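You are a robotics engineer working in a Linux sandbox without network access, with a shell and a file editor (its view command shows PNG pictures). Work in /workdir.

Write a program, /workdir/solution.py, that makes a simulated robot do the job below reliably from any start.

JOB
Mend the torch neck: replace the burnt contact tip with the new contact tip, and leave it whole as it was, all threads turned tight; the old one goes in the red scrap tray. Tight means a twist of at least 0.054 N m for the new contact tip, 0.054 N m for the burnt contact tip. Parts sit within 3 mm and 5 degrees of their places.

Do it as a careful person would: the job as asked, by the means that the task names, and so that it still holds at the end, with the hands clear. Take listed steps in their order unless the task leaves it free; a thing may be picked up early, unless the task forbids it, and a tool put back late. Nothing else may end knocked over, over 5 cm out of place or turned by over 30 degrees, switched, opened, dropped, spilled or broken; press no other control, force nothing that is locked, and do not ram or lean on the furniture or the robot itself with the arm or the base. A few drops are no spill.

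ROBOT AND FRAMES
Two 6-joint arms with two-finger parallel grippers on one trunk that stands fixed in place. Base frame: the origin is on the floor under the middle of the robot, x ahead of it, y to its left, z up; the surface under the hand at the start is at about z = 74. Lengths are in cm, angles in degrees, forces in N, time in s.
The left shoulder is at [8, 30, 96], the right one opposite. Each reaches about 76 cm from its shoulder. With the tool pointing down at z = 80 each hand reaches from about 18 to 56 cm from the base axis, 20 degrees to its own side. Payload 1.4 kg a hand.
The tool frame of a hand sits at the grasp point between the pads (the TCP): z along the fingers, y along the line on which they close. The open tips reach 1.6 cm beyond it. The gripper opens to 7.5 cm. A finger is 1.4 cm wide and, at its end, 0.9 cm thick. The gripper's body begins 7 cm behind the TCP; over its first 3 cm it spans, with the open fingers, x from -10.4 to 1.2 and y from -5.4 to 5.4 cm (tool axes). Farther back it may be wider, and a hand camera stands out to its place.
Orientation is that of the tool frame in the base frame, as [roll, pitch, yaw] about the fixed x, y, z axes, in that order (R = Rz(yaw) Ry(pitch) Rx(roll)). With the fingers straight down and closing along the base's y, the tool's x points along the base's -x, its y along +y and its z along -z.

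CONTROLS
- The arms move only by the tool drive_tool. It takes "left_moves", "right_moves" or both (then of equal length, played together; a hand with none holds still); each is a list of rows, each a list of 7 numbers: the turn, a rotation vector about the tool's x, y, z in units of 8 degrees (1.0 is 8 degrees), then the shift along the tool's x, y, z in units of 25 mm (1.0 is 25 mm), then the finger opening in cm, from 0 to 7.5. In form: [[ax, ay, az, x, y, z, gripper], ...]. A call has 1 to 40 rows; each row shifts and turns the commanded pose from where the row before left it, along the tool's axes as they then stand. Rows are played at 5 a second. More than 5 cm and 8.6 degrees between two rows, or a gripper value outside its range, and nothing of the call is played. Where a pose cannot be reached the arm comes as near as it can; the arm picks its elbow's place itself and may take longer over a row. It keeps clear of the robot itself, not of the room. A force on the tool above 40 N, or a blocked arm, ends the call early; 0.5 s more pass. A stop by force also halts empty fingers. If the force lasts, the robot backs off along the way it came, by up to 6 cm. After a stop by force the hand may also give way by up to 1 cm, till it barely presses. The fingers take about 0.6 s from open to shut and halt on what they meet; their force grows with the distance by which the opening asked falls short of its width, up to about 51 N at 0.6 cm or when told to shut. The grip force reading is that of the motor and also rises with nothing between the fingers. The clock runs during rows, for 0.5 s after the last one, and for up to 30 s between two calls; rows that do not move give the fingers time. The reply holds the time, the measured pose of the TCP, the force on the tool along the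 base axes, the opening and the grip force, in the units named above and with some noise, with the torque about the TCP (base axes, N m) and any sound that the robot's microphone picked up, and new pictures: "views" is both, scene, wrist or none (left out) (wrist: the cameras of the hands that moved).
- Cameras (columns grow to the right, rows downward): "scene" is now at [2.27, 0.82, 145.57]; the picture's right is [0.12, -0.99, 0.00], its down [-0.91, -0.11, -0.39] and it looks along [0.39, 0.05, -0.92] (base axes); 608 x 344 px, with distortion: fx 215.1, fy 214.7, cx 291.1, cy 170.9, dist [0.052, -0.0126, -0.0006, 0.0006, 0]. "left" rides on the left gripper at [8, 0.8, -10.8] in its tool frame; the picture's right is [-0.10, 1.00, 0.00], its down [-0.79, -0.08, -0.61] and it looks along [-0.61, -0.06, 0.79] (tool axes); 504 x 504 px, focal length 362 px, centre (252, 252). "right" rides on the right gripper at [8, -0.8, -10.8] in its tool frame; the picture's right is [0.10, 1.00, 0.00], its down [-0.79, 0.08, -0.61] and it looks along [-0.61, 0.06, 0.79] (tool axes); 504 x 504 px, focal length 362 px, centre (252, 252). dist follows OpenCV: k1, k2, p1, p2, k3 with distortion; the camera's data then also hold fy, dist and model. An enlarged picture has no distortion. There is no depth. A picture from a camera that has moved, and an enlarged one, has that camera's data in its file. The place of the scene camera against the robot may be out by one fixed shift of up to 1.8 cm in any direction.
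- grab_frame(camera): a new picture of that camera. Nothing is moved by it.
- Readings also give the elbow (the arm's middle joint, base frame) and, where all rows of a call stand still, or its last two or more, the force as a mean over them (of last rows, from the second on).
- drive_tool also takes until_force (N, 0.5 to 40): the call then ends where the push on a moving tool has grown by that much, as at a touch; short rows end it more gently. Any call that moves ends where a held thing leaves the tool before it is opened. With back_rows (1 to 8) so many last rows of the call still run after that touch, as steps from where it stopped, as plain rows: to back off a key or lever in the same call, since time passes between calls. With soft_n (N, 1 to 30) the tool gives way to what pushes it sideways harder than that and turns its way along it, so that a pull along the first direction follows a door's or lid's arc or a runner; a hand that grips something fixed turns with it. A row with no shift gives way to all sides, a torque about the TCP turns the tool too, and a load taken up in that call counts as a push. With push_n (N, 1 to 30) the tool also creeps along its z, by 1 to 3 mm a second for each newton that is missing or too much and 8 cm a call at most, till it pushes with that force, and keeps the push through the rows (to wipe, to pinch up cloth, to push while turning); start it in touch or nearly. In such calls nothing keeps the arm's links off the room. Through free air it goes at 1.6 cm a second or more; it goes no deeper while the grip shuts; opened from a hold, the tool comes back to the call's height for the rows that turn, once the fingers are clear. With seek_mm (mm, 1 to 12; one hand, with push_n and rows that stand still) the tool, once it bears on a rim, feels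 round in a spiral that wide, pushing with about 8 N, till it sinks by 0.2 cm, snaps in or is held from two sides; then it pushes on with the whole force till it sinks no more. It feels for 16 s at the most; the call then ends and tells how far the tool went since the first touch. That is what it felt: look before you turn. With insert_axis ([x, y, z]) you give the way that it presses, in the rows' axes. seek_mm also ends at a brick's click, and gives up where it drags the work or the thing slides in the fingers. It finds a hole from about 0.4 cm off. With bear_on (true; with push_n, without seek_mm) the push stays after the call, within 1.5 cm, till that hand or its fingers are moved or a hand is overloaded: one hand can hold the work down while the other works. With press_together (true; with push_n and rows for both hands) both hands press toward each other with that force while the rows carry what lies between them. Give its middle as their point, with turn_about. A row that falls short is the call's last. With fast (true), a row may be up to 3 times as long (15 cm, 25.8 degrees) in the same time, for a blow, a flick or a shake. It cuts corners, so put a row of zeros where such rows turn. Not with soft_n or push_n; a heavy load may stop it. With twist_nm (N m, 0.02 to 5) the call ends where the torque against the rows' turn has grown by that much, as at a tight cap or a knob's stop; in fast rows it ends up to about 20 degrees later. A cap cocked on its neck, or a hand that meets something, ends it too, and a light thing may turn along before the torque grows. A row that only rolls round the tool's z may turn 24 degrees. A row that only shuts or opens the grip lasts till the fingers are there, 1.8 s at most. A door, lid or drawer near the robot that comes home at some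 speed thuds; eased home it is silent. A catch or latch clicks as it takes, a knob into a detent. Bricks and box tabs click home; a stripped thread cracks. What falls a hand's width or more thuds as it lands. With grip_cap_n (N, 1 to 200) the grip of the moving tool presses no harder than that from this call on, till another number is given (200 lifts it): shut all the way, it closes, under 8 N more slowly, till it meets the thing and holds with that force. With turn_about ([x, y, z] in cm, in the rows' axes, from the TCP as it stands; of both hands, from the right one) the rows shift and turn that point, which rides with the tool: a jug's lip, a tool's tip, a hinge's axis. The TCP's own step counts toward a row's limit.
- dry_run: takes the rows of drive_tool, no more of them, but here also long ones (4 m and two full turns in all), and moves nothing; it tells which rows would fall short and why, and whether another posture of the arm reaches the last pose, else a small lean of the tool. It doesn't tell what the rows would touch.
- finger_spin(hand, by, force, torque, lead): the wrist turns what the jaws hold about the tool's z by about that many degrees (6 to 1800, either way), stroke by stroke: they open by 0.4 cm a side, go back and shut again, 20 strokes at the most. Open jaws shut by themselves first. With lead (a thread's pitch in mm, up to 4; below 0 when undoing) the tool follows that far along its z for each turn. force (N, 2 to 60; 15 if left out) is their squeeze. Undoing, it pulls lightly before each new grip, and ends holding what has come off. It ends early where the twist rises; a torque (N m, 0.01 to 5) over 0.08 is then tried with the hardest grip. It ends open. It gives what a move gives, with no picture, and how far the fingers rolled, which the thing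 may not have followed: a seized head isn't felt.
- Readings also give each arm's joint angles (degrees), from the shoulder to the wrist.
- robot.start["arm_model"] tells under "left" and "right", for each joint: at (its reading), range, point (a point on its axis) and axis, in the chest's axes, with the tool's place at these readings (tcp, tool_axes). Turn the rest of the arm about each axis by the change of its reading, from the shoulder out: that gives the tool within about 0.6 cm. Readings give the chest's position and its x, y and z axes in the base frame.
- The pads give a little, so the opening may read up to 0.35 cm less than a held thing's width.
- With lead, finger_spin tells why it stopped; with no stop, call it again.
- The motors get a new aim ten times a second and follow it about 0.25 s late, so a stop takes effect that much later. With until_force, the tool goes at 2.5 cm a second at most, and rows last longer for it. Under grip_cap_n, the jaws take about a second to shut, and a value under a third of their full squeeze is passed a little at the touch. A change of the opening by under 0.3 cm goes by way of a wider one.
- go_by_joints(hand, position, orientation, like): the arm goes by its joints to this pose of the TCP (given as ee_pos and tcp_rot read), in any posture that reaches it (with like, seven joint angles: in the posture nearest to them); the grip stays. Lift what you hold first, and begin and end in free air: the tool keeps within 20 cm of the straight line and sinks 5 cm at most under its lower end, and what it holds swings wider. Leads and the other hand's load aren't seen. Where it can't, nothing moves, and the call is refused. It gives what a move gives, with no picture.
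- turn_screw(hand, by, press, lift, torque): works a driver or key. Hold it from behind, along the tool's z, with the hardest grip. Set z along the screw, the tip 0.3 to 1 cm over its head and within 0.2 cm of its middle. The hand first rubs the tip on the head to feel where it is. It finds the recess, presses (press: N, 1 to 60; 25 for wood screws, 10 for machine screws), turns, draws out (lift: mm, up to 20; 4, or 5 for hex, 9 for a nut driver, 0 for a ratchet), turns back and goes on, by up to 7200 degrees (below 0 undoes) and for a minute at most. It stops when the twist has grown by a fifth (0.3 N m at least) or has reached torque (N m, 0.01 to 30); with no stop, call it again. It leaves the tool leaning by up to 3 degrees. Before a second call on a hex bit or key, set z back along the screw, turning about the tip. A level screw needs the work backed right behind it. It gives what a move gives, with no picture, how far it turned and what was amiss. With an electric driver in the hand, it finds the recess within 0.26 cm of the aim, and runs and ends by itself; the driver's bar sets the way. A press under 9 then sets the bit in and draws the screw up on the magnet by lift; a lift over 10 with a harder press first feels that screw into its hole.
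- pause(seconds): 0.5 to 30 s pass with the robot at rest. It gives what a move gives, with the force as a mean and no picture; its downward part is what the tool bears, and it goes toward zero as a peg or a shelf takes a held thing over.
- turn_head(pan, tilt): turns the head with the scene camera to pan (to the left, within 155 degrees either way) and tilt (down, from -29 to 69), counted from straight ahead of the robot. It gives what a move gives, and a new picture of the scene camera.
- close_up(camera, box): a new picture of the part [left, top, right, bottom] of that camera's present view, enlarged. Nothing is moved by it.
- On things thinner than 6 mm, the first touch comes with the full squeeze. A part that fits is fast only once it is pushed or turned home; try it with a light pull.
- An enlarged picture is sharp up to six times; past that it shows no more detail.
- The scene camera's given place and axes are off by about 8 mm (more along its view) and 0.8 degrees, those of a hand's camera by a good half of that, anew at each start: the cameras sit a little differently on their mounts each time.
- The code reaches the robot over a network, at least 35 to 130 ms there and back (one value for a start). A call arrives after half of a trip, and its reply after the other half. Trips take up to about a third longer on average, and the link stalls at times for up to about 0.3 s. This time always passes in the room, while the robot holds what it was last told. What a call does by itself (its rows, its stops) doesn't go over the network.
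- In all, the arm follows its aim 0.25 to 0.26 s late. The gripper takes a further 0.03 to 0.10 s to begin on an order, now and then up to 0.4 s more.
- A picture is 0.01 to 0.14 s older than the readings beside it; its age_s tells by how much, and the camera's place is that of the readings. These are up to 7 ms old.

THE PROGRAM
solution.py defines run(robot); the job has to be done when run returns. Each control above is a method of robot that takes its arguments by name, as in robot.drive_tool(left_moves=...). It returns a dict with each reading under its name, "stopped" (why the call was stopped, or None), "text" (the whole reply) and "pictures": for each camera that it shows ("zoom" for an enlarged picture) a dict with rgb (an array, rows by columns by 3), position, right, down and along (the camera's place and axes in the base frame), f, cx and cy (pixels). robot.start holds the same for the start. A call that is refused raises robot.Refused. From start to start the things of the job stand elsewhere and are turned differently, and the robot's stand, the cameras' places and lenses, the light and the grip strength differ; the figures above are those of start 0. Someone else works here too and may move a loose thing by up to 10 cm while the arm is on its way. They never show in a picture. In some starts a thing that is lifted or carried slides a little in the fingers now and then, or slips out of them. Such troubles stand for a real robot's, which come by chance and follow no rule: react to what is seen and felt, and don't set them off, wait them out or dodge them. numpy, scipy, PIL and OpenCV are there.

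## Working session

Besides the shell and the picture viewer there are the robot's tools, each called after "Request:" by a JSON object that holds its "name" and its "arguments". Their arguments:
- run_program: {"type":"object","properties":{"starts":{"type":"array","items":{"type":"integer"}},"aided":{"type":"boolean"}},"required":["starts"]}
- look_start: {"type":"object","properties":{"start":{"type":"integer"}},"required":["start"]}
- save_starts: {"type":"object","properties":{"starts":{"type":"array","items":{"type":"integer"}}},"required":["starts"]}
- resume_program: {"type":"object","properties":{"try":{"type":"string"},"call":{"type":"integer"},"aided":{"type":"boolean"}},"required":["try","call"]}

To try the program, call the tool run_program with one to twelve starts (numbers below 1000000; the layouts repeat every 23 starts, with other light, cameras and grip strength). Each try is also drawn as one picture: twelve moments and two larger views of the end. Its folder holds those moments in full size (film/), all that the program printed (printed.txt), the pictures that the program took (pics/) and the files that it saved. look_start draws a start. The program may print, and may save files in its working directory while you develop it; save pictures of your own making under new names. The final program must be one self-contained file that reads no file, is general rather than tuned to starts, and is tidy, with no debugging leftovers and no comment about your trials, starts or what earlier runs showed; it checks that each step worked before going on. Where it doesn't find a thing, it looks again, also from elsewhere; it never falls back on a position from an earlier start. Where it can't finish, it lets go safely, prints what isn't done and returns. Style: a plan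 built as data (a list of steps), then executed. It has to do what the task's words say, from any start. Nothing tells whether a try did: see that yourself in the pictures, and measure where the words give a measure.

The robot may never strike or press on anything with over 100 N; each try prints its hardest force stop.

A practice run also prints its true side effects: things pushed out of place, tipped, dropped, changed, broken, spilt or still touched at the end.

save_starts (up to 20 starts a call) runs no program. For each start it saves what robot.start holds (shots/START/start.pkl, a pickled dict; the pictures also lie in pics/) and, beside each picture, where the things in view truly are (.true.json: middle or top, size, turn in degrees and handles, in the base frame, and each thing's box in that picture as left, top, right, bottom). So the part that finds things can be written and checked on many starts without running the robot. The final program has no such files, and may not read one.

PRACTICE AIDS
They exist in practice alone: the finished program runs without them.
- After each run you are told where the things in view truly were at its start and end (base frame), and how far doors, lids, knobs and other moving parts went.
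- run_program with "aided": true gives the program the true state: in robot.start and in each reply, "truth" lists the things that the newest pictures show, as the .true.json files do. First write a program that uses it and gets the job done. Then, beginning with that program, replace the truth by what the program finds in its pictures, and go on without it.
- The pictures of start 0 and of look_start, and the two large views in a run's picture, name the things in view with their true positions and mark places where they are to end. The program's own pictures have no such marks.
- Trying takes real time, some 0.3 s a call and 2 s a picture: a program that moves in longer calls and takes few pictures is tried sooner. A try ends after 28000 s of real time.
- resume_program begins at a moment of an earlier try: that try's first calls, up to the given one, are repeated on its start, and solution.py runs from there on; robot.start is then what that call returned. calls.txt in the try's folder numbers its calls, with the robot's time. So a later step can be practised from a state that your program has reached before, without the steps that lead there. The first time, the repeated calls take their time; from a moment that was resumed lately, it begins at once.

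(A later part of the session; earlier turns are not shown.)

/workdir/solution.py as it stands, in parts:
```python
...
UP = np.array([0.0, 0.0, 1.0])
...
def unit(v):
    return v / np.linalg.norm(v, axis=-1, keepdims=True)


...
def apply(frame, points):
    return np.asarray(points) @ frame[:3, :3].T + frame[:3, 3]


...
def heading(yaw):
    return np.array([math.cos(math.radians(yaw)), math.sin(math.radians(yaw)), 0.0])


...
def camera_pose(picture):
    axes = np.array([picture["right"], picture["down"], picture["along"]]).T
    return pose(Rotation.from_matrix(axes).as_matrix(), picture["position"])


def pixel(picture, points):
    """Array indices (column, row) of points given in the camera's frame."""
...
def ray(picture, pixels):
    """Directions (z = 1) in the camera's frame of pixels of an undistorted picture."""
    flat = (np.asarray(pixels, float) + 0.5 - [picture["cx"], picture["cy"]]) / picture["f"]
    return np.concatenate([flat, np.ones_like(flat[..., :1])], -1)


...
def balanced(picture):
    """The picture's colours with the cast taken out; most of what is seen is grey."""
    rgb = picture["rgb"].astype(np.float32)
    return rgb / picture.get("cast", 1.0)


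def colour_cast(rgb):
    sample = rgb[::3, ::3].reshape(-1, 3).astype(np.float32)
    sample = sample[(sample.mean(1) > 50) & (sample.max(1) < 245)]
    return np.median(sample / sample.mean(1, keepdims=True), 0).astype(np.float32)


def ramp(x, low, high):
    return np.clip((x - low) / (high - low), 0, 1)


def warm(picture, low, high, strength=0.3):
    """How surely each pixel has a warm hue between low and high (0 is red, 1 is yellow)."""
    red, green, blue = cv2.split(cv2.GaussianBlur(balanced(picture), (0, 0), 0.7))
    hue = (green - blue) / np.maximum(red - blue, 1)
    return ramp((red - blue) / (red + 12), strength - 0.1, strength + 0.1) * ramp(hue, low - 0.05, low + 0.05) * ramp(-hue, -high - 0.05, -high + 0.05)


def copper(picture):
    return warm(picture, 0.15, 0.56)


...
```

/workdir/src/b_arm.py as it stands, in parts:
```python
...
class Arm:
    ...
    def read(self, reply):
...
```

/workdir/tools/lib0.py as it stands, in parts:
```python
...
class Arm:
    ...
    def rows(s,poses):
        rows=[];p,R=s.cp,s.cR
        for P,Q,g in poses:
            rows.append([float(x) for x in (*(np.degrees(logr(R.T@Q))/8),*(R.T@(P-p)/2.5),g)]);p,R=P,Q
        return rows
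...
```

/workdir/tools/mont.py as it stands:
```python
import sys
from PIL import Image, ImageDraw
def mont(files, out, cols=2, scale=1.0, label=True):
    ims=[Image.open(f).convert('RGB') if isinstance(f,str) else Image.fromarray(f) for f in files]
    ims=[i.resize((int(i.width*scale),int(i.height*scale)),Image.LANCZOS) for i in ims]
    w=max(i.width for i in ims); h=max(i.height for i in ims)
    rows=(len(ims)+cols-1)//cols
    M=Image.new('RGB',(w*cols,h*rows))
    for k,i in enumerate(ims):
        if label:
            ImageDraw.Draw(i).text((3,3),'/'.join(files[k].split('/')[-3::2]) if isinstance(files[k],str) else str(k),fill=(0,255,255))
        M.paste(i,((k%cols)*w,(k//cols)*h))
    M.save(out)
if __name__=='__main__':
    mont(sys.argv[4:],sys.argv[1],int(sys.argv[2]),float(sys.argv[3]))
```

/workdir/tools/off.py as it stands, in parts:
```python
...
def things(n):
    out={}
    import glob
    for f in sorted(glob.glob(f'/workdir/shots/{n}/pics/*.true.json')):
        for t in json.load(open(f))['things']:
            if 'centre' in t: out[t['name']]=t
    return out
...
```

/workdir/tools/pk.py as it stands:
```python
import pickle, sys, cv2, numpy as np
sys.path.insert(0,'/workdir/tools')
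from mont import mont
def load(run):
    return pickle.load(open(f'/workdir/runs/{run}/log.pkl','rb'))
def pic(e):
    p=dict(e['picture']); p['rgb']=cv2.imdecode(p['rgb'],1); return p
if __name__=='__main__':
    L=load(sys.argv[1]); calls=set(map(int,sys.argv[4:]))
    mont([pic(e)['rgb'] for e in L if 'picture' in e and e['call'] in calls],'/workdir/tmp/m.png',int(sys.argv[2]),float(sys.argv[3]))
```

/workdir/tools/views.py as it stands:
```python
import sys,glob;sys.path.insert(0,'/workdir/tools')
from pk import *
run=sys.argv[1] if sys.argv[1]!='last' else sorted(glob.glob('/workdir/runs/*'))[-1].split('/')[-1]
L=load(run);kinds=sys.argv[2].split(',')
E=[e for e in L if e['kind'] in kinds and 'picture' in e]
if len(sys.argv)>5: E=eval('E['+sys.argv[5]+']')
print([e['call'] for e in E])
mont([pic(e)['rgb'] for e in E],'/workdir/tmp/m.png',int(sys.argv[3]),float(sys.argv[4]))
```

View /workdir/tmp/m.png

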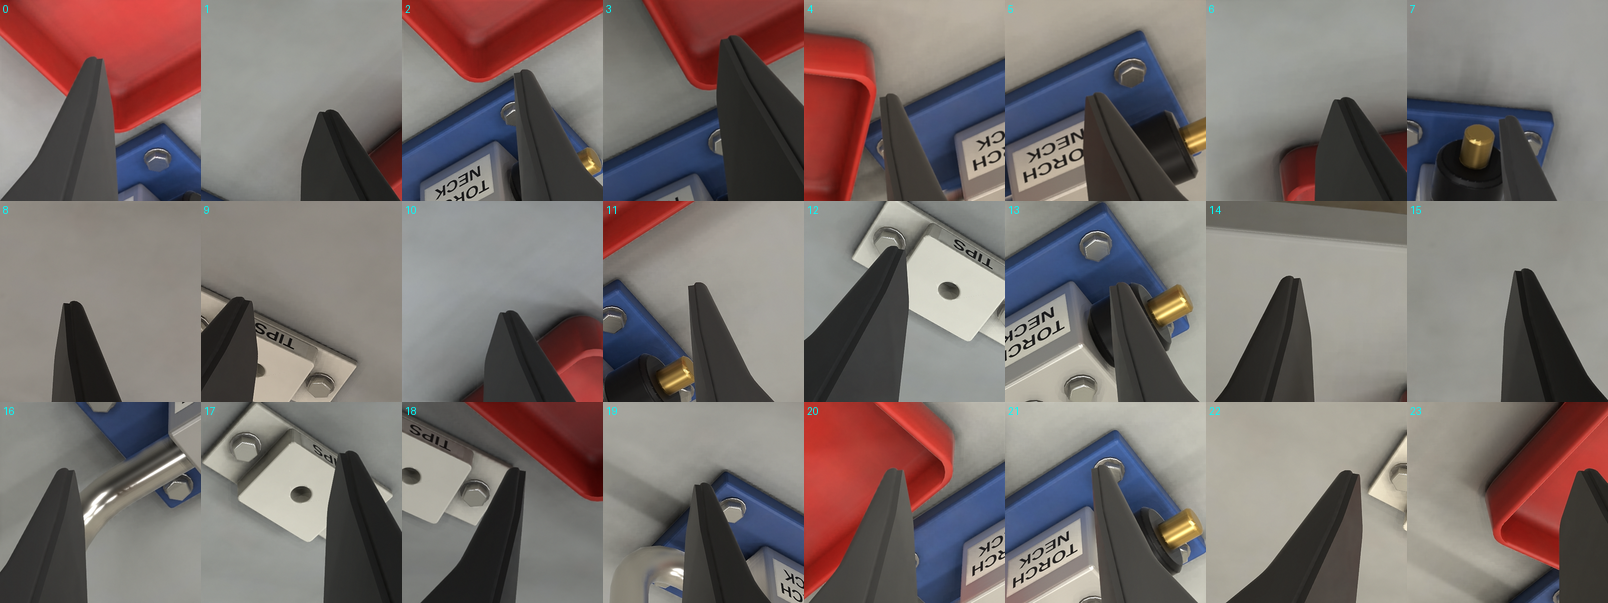

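```bash
cd /workdir && cat > tmp/f3.py <<'E'
import sys,glob;sys.path.insert(0,'tools');sys.path.insert(0,'.')
from pk import *
from solution import *
R=pickle.load(open('tmp/fing.pkl','rb'))
P=[e for n in range(23) for e in load(('023' if n<12 else '024')+f'_start{n}') if e['kind']=='finger']
def good(r):
    if r[4] is None: return False
    lat=abs(r[2]*r[3]/2-r[6][1,3])
    return np.abs(np.array(r[5])-([.31,.41,.5]+lat*np.array([.013,.065,.115]))).max()<.06
# outline offsets (cm) relative to the top mark: inner/outer as function of depth and lateral offset
D=np.array([.02,.05,.1,.15,.2,.3,.4,.5,.6,.7,.8,.9,1.0]);rows=[]
for r,e in zip(R,P):
    if not good(r):continue
    p=pic(e);tc=np.linalg.inv(e['eye']);end=apply(tc,[.64,e['sign']*(e['opening']/2+.16),1.48])
    across=unit(pixel(p,end+0.1*tc[:3,1])-pixel(p,end));outward=np.array([across[1],-across[0]]);scale=p['f']/end[2]
    top=pixel(p,r[4]);g=cv2.GaussianBlur(p['rgb'].astype(np.float32),(0,0),1)
    a=np.arange(-1.2,1.2,.004);o=[]
    for d in D:
        at=(top+(a[:,None]*e['sign']*across-d*outward)*scale).astype(np.float32)
        v=cv2.remap(g,at[None,:,0],at[None,:,1],cv2.INTER_LINEAR,borderMode=cv2.BORDER_REPLICATE)[0].max(1)
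        dark=v<(v[295:305].mean()+np.median(np.r_[v[:60],v[-60:]]))/2
        i=300;j=300
        while i>0 and dark[i-1]:i-=1
        while j<599 and dark[j+1]:j+=1
        o.append((a[i],a[j]))
    rows.append((abs(r[2]*r[3]/2-r[6][1,3]),np.array(o)))
lat=np.array([r[0] for r in rows]);O=np.array([r[1] for r in rows])
for l in (.45,2.05,2.95,4.55):
    m=np.median(O[np.abs(lat-l)<.3],0);print(l,'\n in',m[:,0],'\nout',m[:,1])
# model
eye=R[0][6];tc=np.linalg.inv(eye)
for sg,o in((1,2.5),(-1,2.5),(1,7.5),(-1,7.5)):
    def pr(q):
        q=np.array(q,float);q=q*[1,sg,1]+[0,sg*o/2,0];c=apply(tc,q);e=apply(tc,[.64,sg*(o/2+.16),1.48])
        f=(c[...,:2]/c[...,2:]-e[:2]/e[2])*e[2];ac=unit(((e+.1*tc[:3,1])[:2]/(e+.1*tc[:3,1])[2]-e[:2]/e[2]))
        return np.c_[f@ac*sg,-f@np.array([ac[1],-ac[0]])].T
    print(abs(sg*o/2-eye[1,3]));print(pr([(.5,0,1.58),(0,0,1.58),(-.5,0,1.58)]));print(pr([(.6,.3,1.4),(.6,.42,.9),(.6,.54,.4),(.6,.66,-.1)]))
E
python3 tmp/f3.py
```

```text
0.45 
 in [-0.05 -0.16 -0.16 -0.16 -0.16 -0.17 -0.17 -0.18 -0.18 -0.18 -0.18 -0.18 -0.18] 
out [0.1  0.13 0.16 0.18 0.2  0.24 0.28 0.32 0.37 0.41 0.45 0.49 0.53]
2.05 
 in [-0.06 -0.16 -0.17 -0.18 -0.18 -0.19 -0.2  -0.2  -0.22 -0.22 -0.24 -0.24 -0.24] 
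out [0.09 0.13 0.16 0.2  0.22 0.28 0.34 0.4  0.46 0.52 0.58 0.64 0.7 ]
2.95 
 in [-0.05 -0.16 -0.18 -0.19 -0.2  -0.21 -0.22 -0.24 -0.26 -0.28 -0.29 -0.3  -0.3 ] 
out [0.1  0.14 0.17 0.21 0.24 0.31 0.38 0.45 0.52 0.59 0.66 0.72 0.79]
4.55 
 in [-0.06 -0.16 -0.19 -0.2  -0.21 -0.24 -0.26 -0.28 -0.3  -0.32 -0.34 -0.36 -0.36] 
out [0.1  0.14 0.18 0.23 0.27 0.36 0.44 0.53 0.62 0.7  0.79 0.87 0.96]
0.502014338353284
[[-0.17 -0.18 -0.19]
 [ 0.07  0.49  0.89]]
[[0.14 0.29 0.44 0.61]
 [0.08 0.34 0.63 0.93]]
1.997985661646716
[[-0.18 -0.22 -0.26]
 [ 0.07  0.49  0.89]]
[[0.15 0.34 0.54 0.75]
 [0.08 0.34 0.63 0.93]]
3.002014338353284
[[-0.2  -0.26 -0.33]
 [ 0.07  0.49  0.88]]
[[0.15 0.37 0.61 0.86]
 [0.08 0.34 0.63 0.93]]
4.497985661646716
[[-0.21 -0.3  -0.38]
 [ 0.07  0.49  0.89]]
[[0.15 0.41 0.69 0.98]
 [0.08 0.34 0.63 0.93]]
```

```bash
cd /workdir && cat > tmp/f4.py <<'E'
import sys,glob;sys.path.insert(0,'tools');sys.path.insert(0,'.')
from pk import *
from solution import *
FINGERTIP = np.array([0.64, 0.16, 1.48])
FINGER_EDGES = [((0.45, 0.005, 1.58), (-0.4, 0.005, 1.58), 12), ((0.6, 0.295, 1.35), (0.6, 0.57, -0.1), 14),
                ((0.64, 0.12, 1.48), (0.64, 0.23, 1.475), 4), ((0.61, 0.02, 1.45), (0.61, 0.07, 1.45), 3)]
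def find_fingertip(picture, project):
    image = cv2.GaussianBlur(picture["rgb"].astype(np.float32), (0, 0), 1.3)
    down, right = np.gradient(image, axis=(0, 1))
    score, end = 0, project(FINGERTIP)
    for a, b, count in FINGER_EDGES:
        points = project(np.linspace(a, b, count)) - end
        x, y = unit(points[-1] - points[0])
        edge = np.linalg.norm(down * x - right * y, axis=2) - np.linalg.norm(right * x + down * y, axis=2)
        edge = np.sqrt(np.clip(edge, 0, None)).astype(np.float32)
        for dx, dy in points:
            score += cv2.warpAffine(edge, np.array([[1, 0, -dx], [0, 1, -dy]]), edge.shape[::-1])
    at = np.unravel_index(np.argmax(score), score.shape)
    return ray(picture, at[::-1]), score[at]/33
R=[]
for n in range(23):
    for e in load(('023' if n<12 else '024')+f'_start{n}'):
        if e['kind']!='finger':continue
        p=pic(e);tc=np.linalg.inv(e['eye']);s=e['sign']
        d,w=find_fingertip(p,lambda x:pixel(p,apply(tc,x*[1,s,1]+[0,s*e['opening']/2,0])))
        R.append((n,e['side'],s,e['opening'],d,w,e['eye']))
G={}
for r in R: G.setdefault(r[:2],[]).append(r)
out=[]
for k,g in G.items():
    def f(x):
        return np.concatenate([(lambda p:p[:2]-r[4][:2]*p[2])(apply(np.linalg.inv(r[6]),x[:3]+[0,r[2]*(r[3]/2+.16),0])) for r in g])
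    s=least_squares(f,[0,0,1.6],loss='cauchy',f_scale=.02);out.append(np.r_[s.x,np.abs(s.fun).max()*10])
    if out[-1][3]>.4:print(k,s.fun,[round(float(r[5]),1) for r in g])
out=np.array(out);print(out.mean(0),out.std(0),np.median(out,0));print(np.percentile([r[5] for r in R],[0,5,50,100]))
E
time python3 tmp/f4.py
```

```text
(0, 'left') [-0.   -0.01  0.01  0.04 -0.   -0.02 -0.    0.02] [4.3, 4.5, 5.6, 5.6]
(2, 'left') [-0.   -0.    0.01  0.08 -0.   -0.02 -0.    0.05] [4.7, 3.8, 4.7, 2.7]
(5, 'left') [-0.01  0.01  0.01  0.01  0.   -0.01 -0.   -0.05] [4.7, 4.0, 4.5, 4.6]
(5, 'right') [-0.01  0.14 -0.01  0.    0.01  0.09  0.01 -0.01] [4.2, 4.7, 3.0, 4.9]
(8, 'left') [-0.01 -0.1   0.01  0.05  0.   -0.11 -0.   -0.  ] [3.0, 3.6, 5.2, 5.1]
(10, 'right') [ 0.03 -0.06  0.    0.01 -0.01 -0.03 -0.    0.01] [4.5, 5.2, 4.8, 5.4]
(11, 'left') [-0.    0.01 -0.01 -0.06  0.    0.    0.   -0.16] [3.3, 3.8, 4.4, 3.7]
(11, 'right') [-0.   -0.   -0.01  0.11  0.   -0.02  0.01  0.03] [5.3, 3.7, 5.5, 3.3]
(13, 'left') [-0.    0.    0.01  0.09 -0.   -0.02 -0.    0.06] [4.7, 4.6, 5.2, 5.1]
(14, 'right') [ 0.01 -0.03 -0.    0.01 -0.   -0.07 -0.    0.04] [5.3, 3.5, 4.7, 3.0]
(15, 'right') [ 0.   -0.8  -0.   -0.01 -0.84  0.    0.35  0.04] [2.8, 4.7, 4.3, 4.5]
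(20, 'left') [ 0.    0.03 -0.   -0.03  0.    0.01 -0.   -0.05] [4.0, 5.2, 3.8, 4.9]
(21, 'left') [ 0.   -0.01  0.01  0.07 -0.   -0.02 -0.    0.01] [5.3, 4.8, 5.1, 5.8]
(21, 'right') [ 0.   -0.    0.01 -0.   -0.    0.06 -0.    0.  ] [3.9, 5.2, 4.2, 6.0]
(22, 'left') [ 0.01  0.01 -0.01 -0.03 -0.    0.01  0.   -0.05] [4.2, 5.4, 5.0, 6.5]
[ 0.76 -0.05  1.33  0.59] [0.44 0.27 0.64 1.21] [ 0.7  -0.07  1.39  0.33]
[2.68 3.2  4.88 6.73]
real	1m12.411s
user	0m47.719s
sys	0m16.007s
```

```bash
cd /workdir && python3 - <<'E'
s=open('tmp/f4.py').read()
a=s.index('FINGER_EDGES');b=s.index('R=[]')
s=s[:a]+'''FINGER_EDGES = [((0.5, 0.005, 1.58), (-0.1, 0.005, 1.58), 12), ((0.6, 0.295, 1.35), (0.6, 0.46, 0.5), 12),
                ((0.64, 0.12, 1.475), (0.64, 0.22, 1.475), 7), ((0.61, 0.02, 1.45), (0.61, 0.07, 1.45), 4)]
def find_fingertip(picture, project):
    image = cv2.GaussianBlur(picture["rgb"].astype(np.float32), (0, 0), 1.2)
    down, right = np.gradient(image, axis=(0, 1))
    score, end, size = 0, project(FINGERTIP), len(image)
    for a, b, count in FINGER_EDGES:
        points = project(np.linspace(a, b, count)) - end
        x, y = unit(points[-1] - points[0]).tolist()
        edge = np.linalg.norm(down * x - right * y, axis=2) - np.linalg.norm(right * x + down * y, axis=2)
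        edge = np.pad(np.log1p(np.maximum(edge, 0) / 2), size)
        score += sum(edge[row:row + size, column:column + size] for column, row in np.rint(points).astype(int) + size)
    at = np.unravel_index(np.argmax(score), score.shape)
    return ray(picture, at[::-1]), score[at]/35
'''+s[b:]
open('tmp/f4.py','w').write(s)
E
time python3 tmp/f4.py
```

```text
(8, 'left') [ 0.   -0.01 -0.03  0.03  0.   -0.02  0.01  0.05] [1.7, 1.7, 2.8, 2.6]
(11, 'left') [-0.    0.01 -0.   -0.02  0.    0.03  0.   -0.05] [2.3, 2.3, 2.6, 2.2]
(14, 'right') [ 0.02 -0.01 -0.    0.03 -0.   -0.04 -0.    0.06] [2.8, 2.0, 2.7, 1.8]
(18, 'left') [-0.03  0.01  0.01 -0.06  0.01  0.   -0.   -0.08] [2.1, 1.8, 2.0, 2.2]
(21, 'right') [ 0.04  0.    0.01 -0.   -0.01  0.   -0.01 -0.  ] [2.2, 2.7, 2.2, 2.9]
[ 0.73 -0.05  1.36  0.23] [0.38 0.27 0.53 0.15] [ 0.7  -0.07  1.39  0.2 ]
[1.48 1.82 2.65 3.22]
real	0m30.618s
user	0m24.061s
sys	0m3.378s
```

```bash
cd /workdir && cat > tmp/sv.py <<'E'
import sys,glob;sys.path.insert(0,'tools');sys.path.insert(0,'.')
from pk import *;from off import *
def survey_data(n):
    L=load(('023' if n<12 else '024')+f'_start{n}');T=[e for e in L if e['kind']=='tile'];sc=[e for e in L if e['kind']=='scene'][0]
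    return pic(T[0]) if T else None,sc['truth'],pic(sc),[pic(t) for t in T[1:]]
E
python3 - <<'E'
import sys;sys.path.insert(0,'/workdir/tmp')
from sv import *
ims=[survey_data(n)[0]['rgb'] for n in (1,2,4,7,9,10,11,12,14,16,17,18,19,20,22)]
mont(ims,'tmp/m.png',3,1)
E
```

```text
(no output)
```

View /workdir/tmp/m.png

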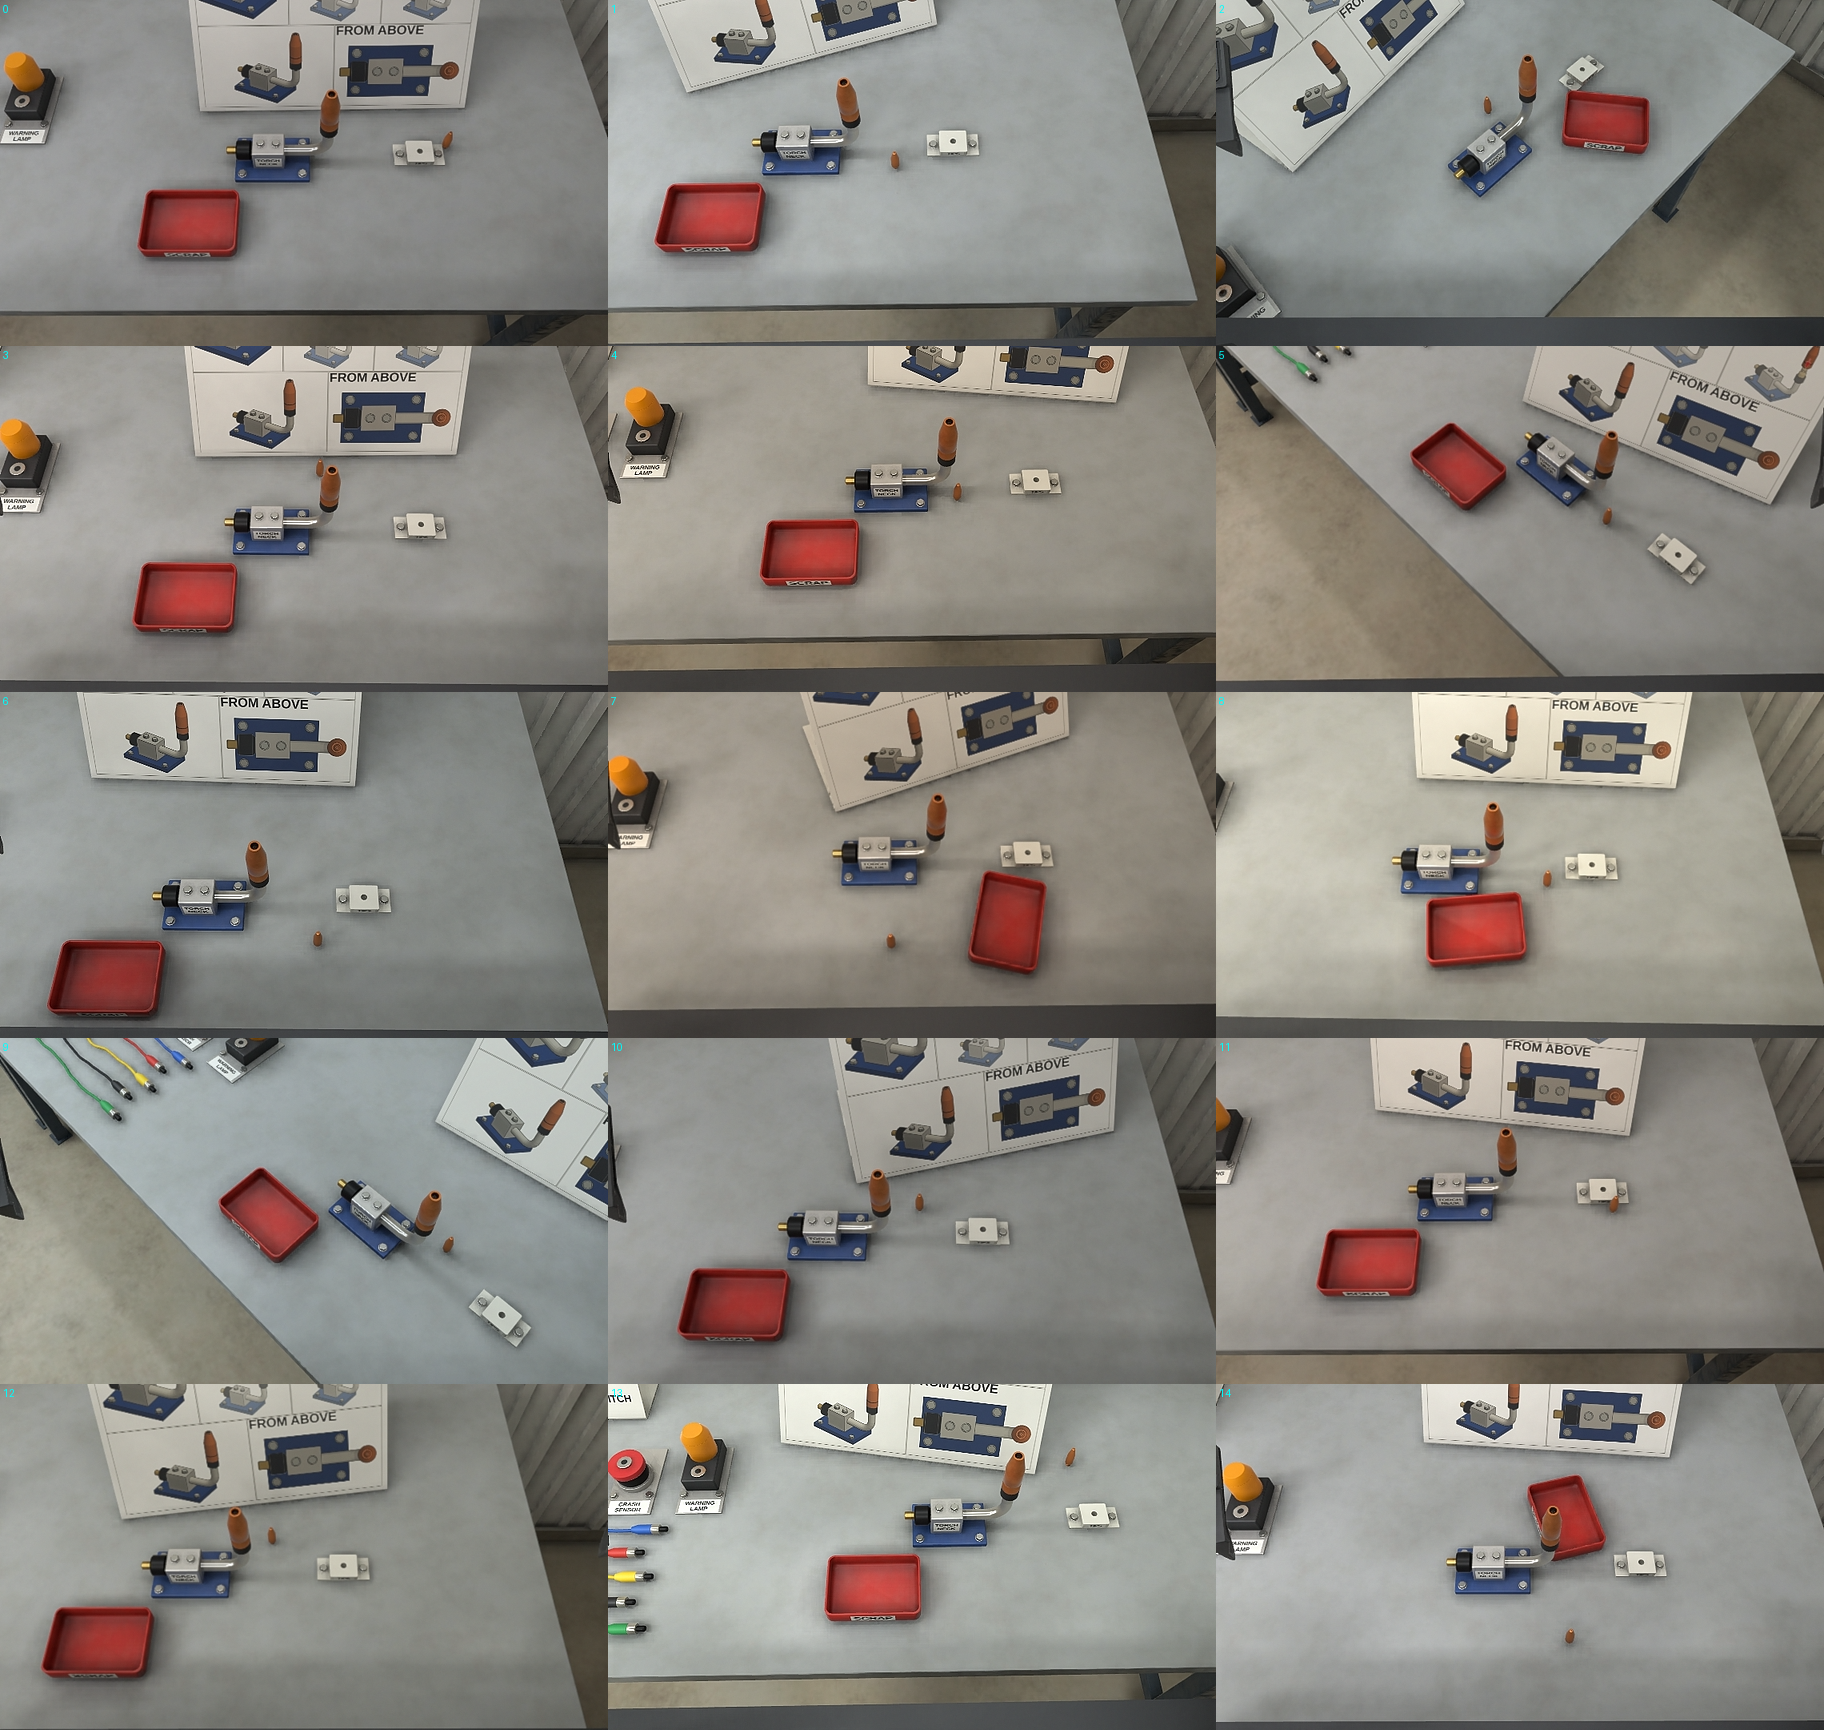

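```bash
cd /workdir
cat > tmp/sv1.py <<'E'
import sys;sys.path.insert(0,'/workdir/tmp')
from sv import *
from solution import *
def blue(picture):
    red, green, blue = cv2.split(cv2.GaussianBlur(balanced(picture), (0, 0), 0.7))
    return ramp((blue - red) / (blue + 12), 0.2, 0.36)
def ground(p,px,z):
    C=camera_pose(p);d=ray(p,px)@C[:3,:3].T
    return C[:3,3]+d*((z-C[2,3])/d[...,2:])
def blobs(colour,gap=1):
    m=(colour>.5).astype(np.uint8)
    n,l=cv2.connectedComponents(cv2.dilate(m,np.ones((gap,gap),np.uint8)))
    return [b for b in (np.argwhere((l==k)&(m>0))[:,::-1] for k in range(1,n)) if len(b)>12]
ims=[]
for n in range(23):
    p,tr,sc,_=survey_data(n)
    if p is None: continue
    p['cast']=colour_cast(p['rgb']);T=things(n)
    if n in(1,4,10,12,22,17):ims.append((np.dstack([warm(p,-.2,.15,.45),copper(p),blue(p)])*255).astype(np.uint8))
    L=T['leaflet'];a=heading(L['yaw']);b=heading(L['yaw']+90);N=np.array(T['gas nozzle']['centre'])
    cop=[ground(p,q.mean(0),87.6) for q in blobs(copper(p)) if len(q)>300];off=min(cop,key=lambda c:np.linalg.norm(c-N))-N;off[2]=0
    out=[]
    for q in blobs(blue(p),15):
        if len(q)<300:continue
        g=ground(p,q,74.8)-off;(c,s,ang)=cv2.minAreaRect(g[:,:2].astype(np.float32))
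        out.append(f"[{len(q)} {max(s):.1f}x{min(s):.1f} d{np.linalg.norm(c-N[:2]):.1f} a{ang%90:.0f}]")
        C=camera_pose(p);o=C[:3,3]-off;d=ray(p,q)@C[:3,:3].T;up=unit(b*19.3+UP*26.5);nn=np.cross(a,up);foot=np.r_[L['centre'][:2],74]-9.65*b
        X=o+d*(((foot-o)@nn)/(d@nn))[:,None]-foot
        if 4<np.median(X@a)<12 and 2<np.median(X@up)<12: out.append(f"<u {(X@a).min():.1f} {(X@a).max():.1f} w {(X@up).min():.1f} {(X@up).max():.1f}>")
    print(n,off[:2],*out)
mont(ims,'tmp/m.png',3,1)
E
python3 tmp/sv1.py
```

```text
0 [ 0.68 -1.54] [1698 14.1x10.8 d19.7 a88] <u 2.6 15.3 w 3.0 10.8> [368 9.1x3.0 d25.5 a73] [1379 11.0x7.3 d7.9 a90]
1 [-1.35 -0.18] [545 12.3x3.9 d34.4 a0] [1728 14.8x10.1 d20.2 a1] <u 2.3 14.9 w 2.8 10.6> [403 9.0x3.0 d16.1 a76] [1384 10.9x7.3 d8.0 a0]
2 [0.48 1.9 ] [819 13.8x4.1 d26.2 a20] <u 2.3 15.2 w 3.2 6.3> [447 9.4x3.6 d27.2 a3] [1511 11.3x7.6 d8.0 a90]
4 [ 1.27 -1.98] [1017 14.2x10.1 d32.3 a56] <u 3.1 15.5 w 2.6 10.3> [715 10.7x5.2 d48.2 a62] [442 8.9x3.2 d31.7 a39] [1268 11.0x7.3 d7.7 a45]
6 [ 1.56 -0.11] [523 12.8x2.8 d27.7 a18] <u 2.6 14.9 w 3.2 5.5> [343 8.8x3.2 d27.9 a90] [1353 11.1x7.4 d8.0 a0]
7 [-0.3  0.2] [575 12.3x4.2 d38.3 a90] [1696 14.1x10.0 d23.2 a90] <u 2.7 15.1 w 2.2 9.9> [396 8.9x3.0 d19.8 a76] [1457 10.8x7.1 d7.9 a90]
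8 [-1.57  1.03] [749 12.8x4.6 d40.7 a0] [1511 15.6x10.2 d30.3 a18] <u 2.3 14.8 w 2.7 10.5> [386 8.9x2.9 d20.5 a3] [1499 10.9x7.2 d8.1 a0]
9 [ 1.41 -1.4 ] [1027 14.7x9.7 d32.2 a85] <u 2.2 14.7 w 3.1 9.7> [376 9.1x3.5 d24.5 a68] [1362 10.9x7.4 d7.9 a90]
10 [0.57 1.62] [356 8.8x3.0 d18.6 a47] [1926 14.0x10.6 d22.7 a61] <u 2.1 14.7 w 3.2 10.9> [1160 11.1x7.4 d8.1 a45]
11 [ 0.14 -1.01] [1941 14.4x10.9 d29.3 a88] <u 2.2 15.0 w 3.1 11.1> [441 9.7x3.2 d32.5 a74] [1742 11.2x7.4 d8.2 a90]
12 [1.87 0.17] [435 10.9x2.5 d36.8 a0] [1229 15.6x9.9 d30.6 a23] <u 2.6 14.8 w 3.2 10.9> [333 8.3x2.9 d17.9 a5] [1396 10.9x7.2 d8.0 a1]
13 [-0.38 -0.28] [1495 13.9x11.2 d32.0 a86] <u 2.1 14.6 w 3.0 10.8> [367 9.1x3.2 d35.6 a68] [1446 10.9x7.3 d7.8 a0]
14 [0.56 1.5 ] [1544 13.9x10.5 d29.4 a86] <u 2.6 15.0 w 2.4 10.2> [348 8.3x2.9 d20.8 a71] [1421 11.0x7.2 d8.2 a0]
15 [-3.17 -1.31] [675 12.9x4.8 d43.2 a77] [1757 13.7x9.8 d16.5 a87] <u 2.7 15.1 w 2.6 10.4> [386 8.8x2.8 d26.5 a72] [1407 10.7x7.1 d7.5 a0]
16 [-2.06 -2.06] [644 8.5x6.2 d47.1 a25] [467 9.1x3.2 d26.1 a37] [315 4.7x3.0 d30.7 a50] <u 2.3 7.0 w 2.9 5.2> [1410 10.8x7.2 d7.8 a46]
17 [-2.46 -2.54] [808 13.0x5.3 d32.8 a86] [1579 16.4x9.5 d34.6 a14] <u 3.0 15.7 w 2.4 10.1> [391 8.8x2.7 d15.8 a89] [1552 11.0x7.2 d8.0 a0]
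18 [-1.44  0.07] [1598 13.9x10.5 d22.4 a82] <u 2.3 14.7 w 2.9 10.6> [341 8.6x2.9 d23.2 a68] [1380 10.9x7.3 d7.9 a0]
19 [-1.24  1.61] [784 13.3x5.1 d38.8 a81] [1619 13.8x9.8 d22.8 a8] <u 2.3 14.7 w 2.6 10.3> [398 9.0x2.7 d18.0 a83] [1488 10.9x7.2 d8.0 a0]
20 [ 2.17 -0.15] [1877 14.3x11.2 d20.4 a81] <u 1.8 14.6 w 2.8 11.0> [412 9.5x3.3 d31.8 a67] [1370 11.0x7.4 d7.9 a1]
21 [-0.98  0.65] [1765 15.4x11.2 d30.5 a45] <u 2.1 14.6 w 3.0 10.9> [1221 11.1x7.3 d8.1 a45]
22 [-0.98 -0.71] [1587 13.6x10.9 d31.7 a85] <u 2.2 14.6 w 2.4 10.1> [366 8.9x3.2 d29.5 a69] [1416 10.6x7.1 d7.9 a90]
```

View /workdir/tmp/m.png

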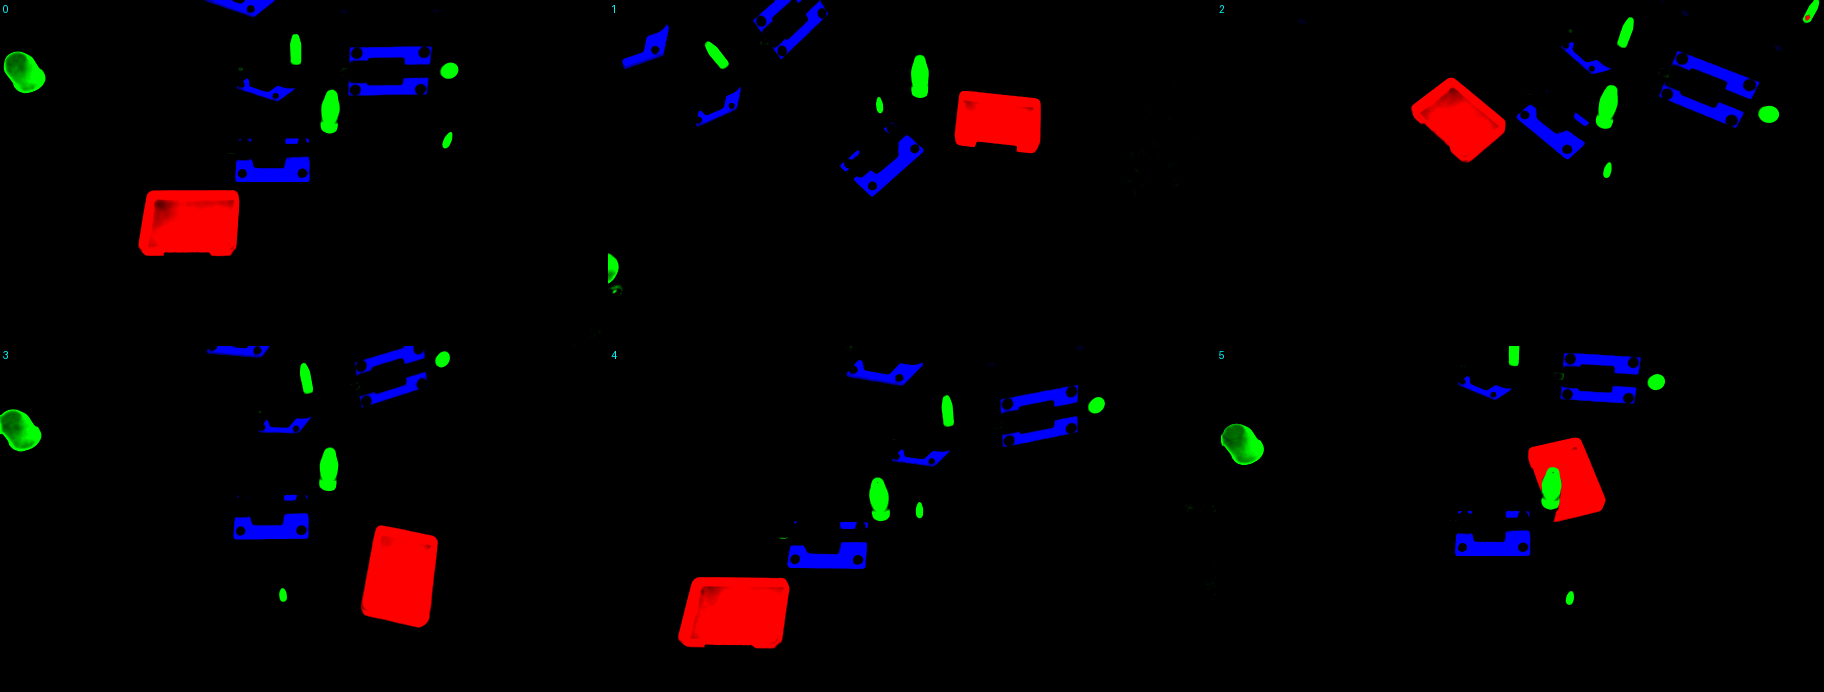

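```bash
cd /workdir && grep -h "turned\|pulled" runs/016_start6/log.txt | cut -c1-160; python3 tools/views.py 014_start6 view,sight 4 0.8 ':4'; python3 - <<'E'
import sys;sys.path.insert(0,'tools')
from pk import *
for r in ('016_start6','019_start6'):
  for e in load(r):
    if e['kind']=='call' and ('seek_mm' in e['args']): print(e['reply'])
E
grep -h '!!' runs/01[4-9]_start6/log.txt runs/02[01]_start6/log.txt | cut -c1-330 | head -8
```

```text
turned [0.22 0.03 2.85] [2.6 1.6 3.3] [-0.1   0.08  0.03]
turned [-0.02 -0.01  2.67] [-3.2 -1.1  1.6] [-0.16 -0.07  0.01]
turned [0.03 0.01 2.63] [-3.8 -1.7  2.3] [ 0.05 -0.11  0.04]
  turned [-0.04  0.01  4.5 ] pulled [-0.1   0.01  4.77] [ 0.3 -0.8 -8.9]
[244, 247, 250, 254]
{'stopped': None, 't': 700.5, 'left_ee_pos': [39.08, 30.0, 89.01], 'left_tcp_rot': [179.4, -1.4, 178.6], 'left_force': [-0.1, 0.1, 0.1], 'left_mean force': [-0.04, 0.07, -0.01], 'left_moment': [0.01, 0.01, -0.03], 'left_opening': 7.5, 'left_grasp_force': 0.0, 'left_joint angles': [0.4, 26.4, 0.0, 92.8, 62.2, 90.6, -0.9], 'left_elbow': [19.9, 30.06, 119.74], 'right_ee_pos': [44.69, -12.88, 90.72], 'right_tcp_rot': [-178.6, 16.9, -94.8], 'right_force': [1.4, -2.0, 4.2], 'right_mean force': [-0.59, -0.9, 5.07], 'right_moment': [0.15, 0.14, 0.03], 'right_opening': 1.05, 'right_grasp_force': 53.1, 'right_joint angles': [23.4, 30.6, 0.0, 81.1, 58.8, 75.8, -60.4], 'right_elbow': [20.32, -24.0, 118.84], "right joints allow a turn about the tool's z of": [180.0, -50.0], 'the right tool went since the first touch': [0.19, 0.29, -0.3], 'chest position': [-0.03, 0.02, 96.0], 'chest axes': [[1.0, 0.0, 0.0], [0.0, 1.0, 0.0], [0.0, 0.0, 1.0]], 'head pan, tilt': [-0.1, 56.6]}
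#466 !! drive_tool None ['the right tool went since the first touch: [0.19, 0.29, -0.3]']
#728 !! drive_tool None ['heard: snap']
```

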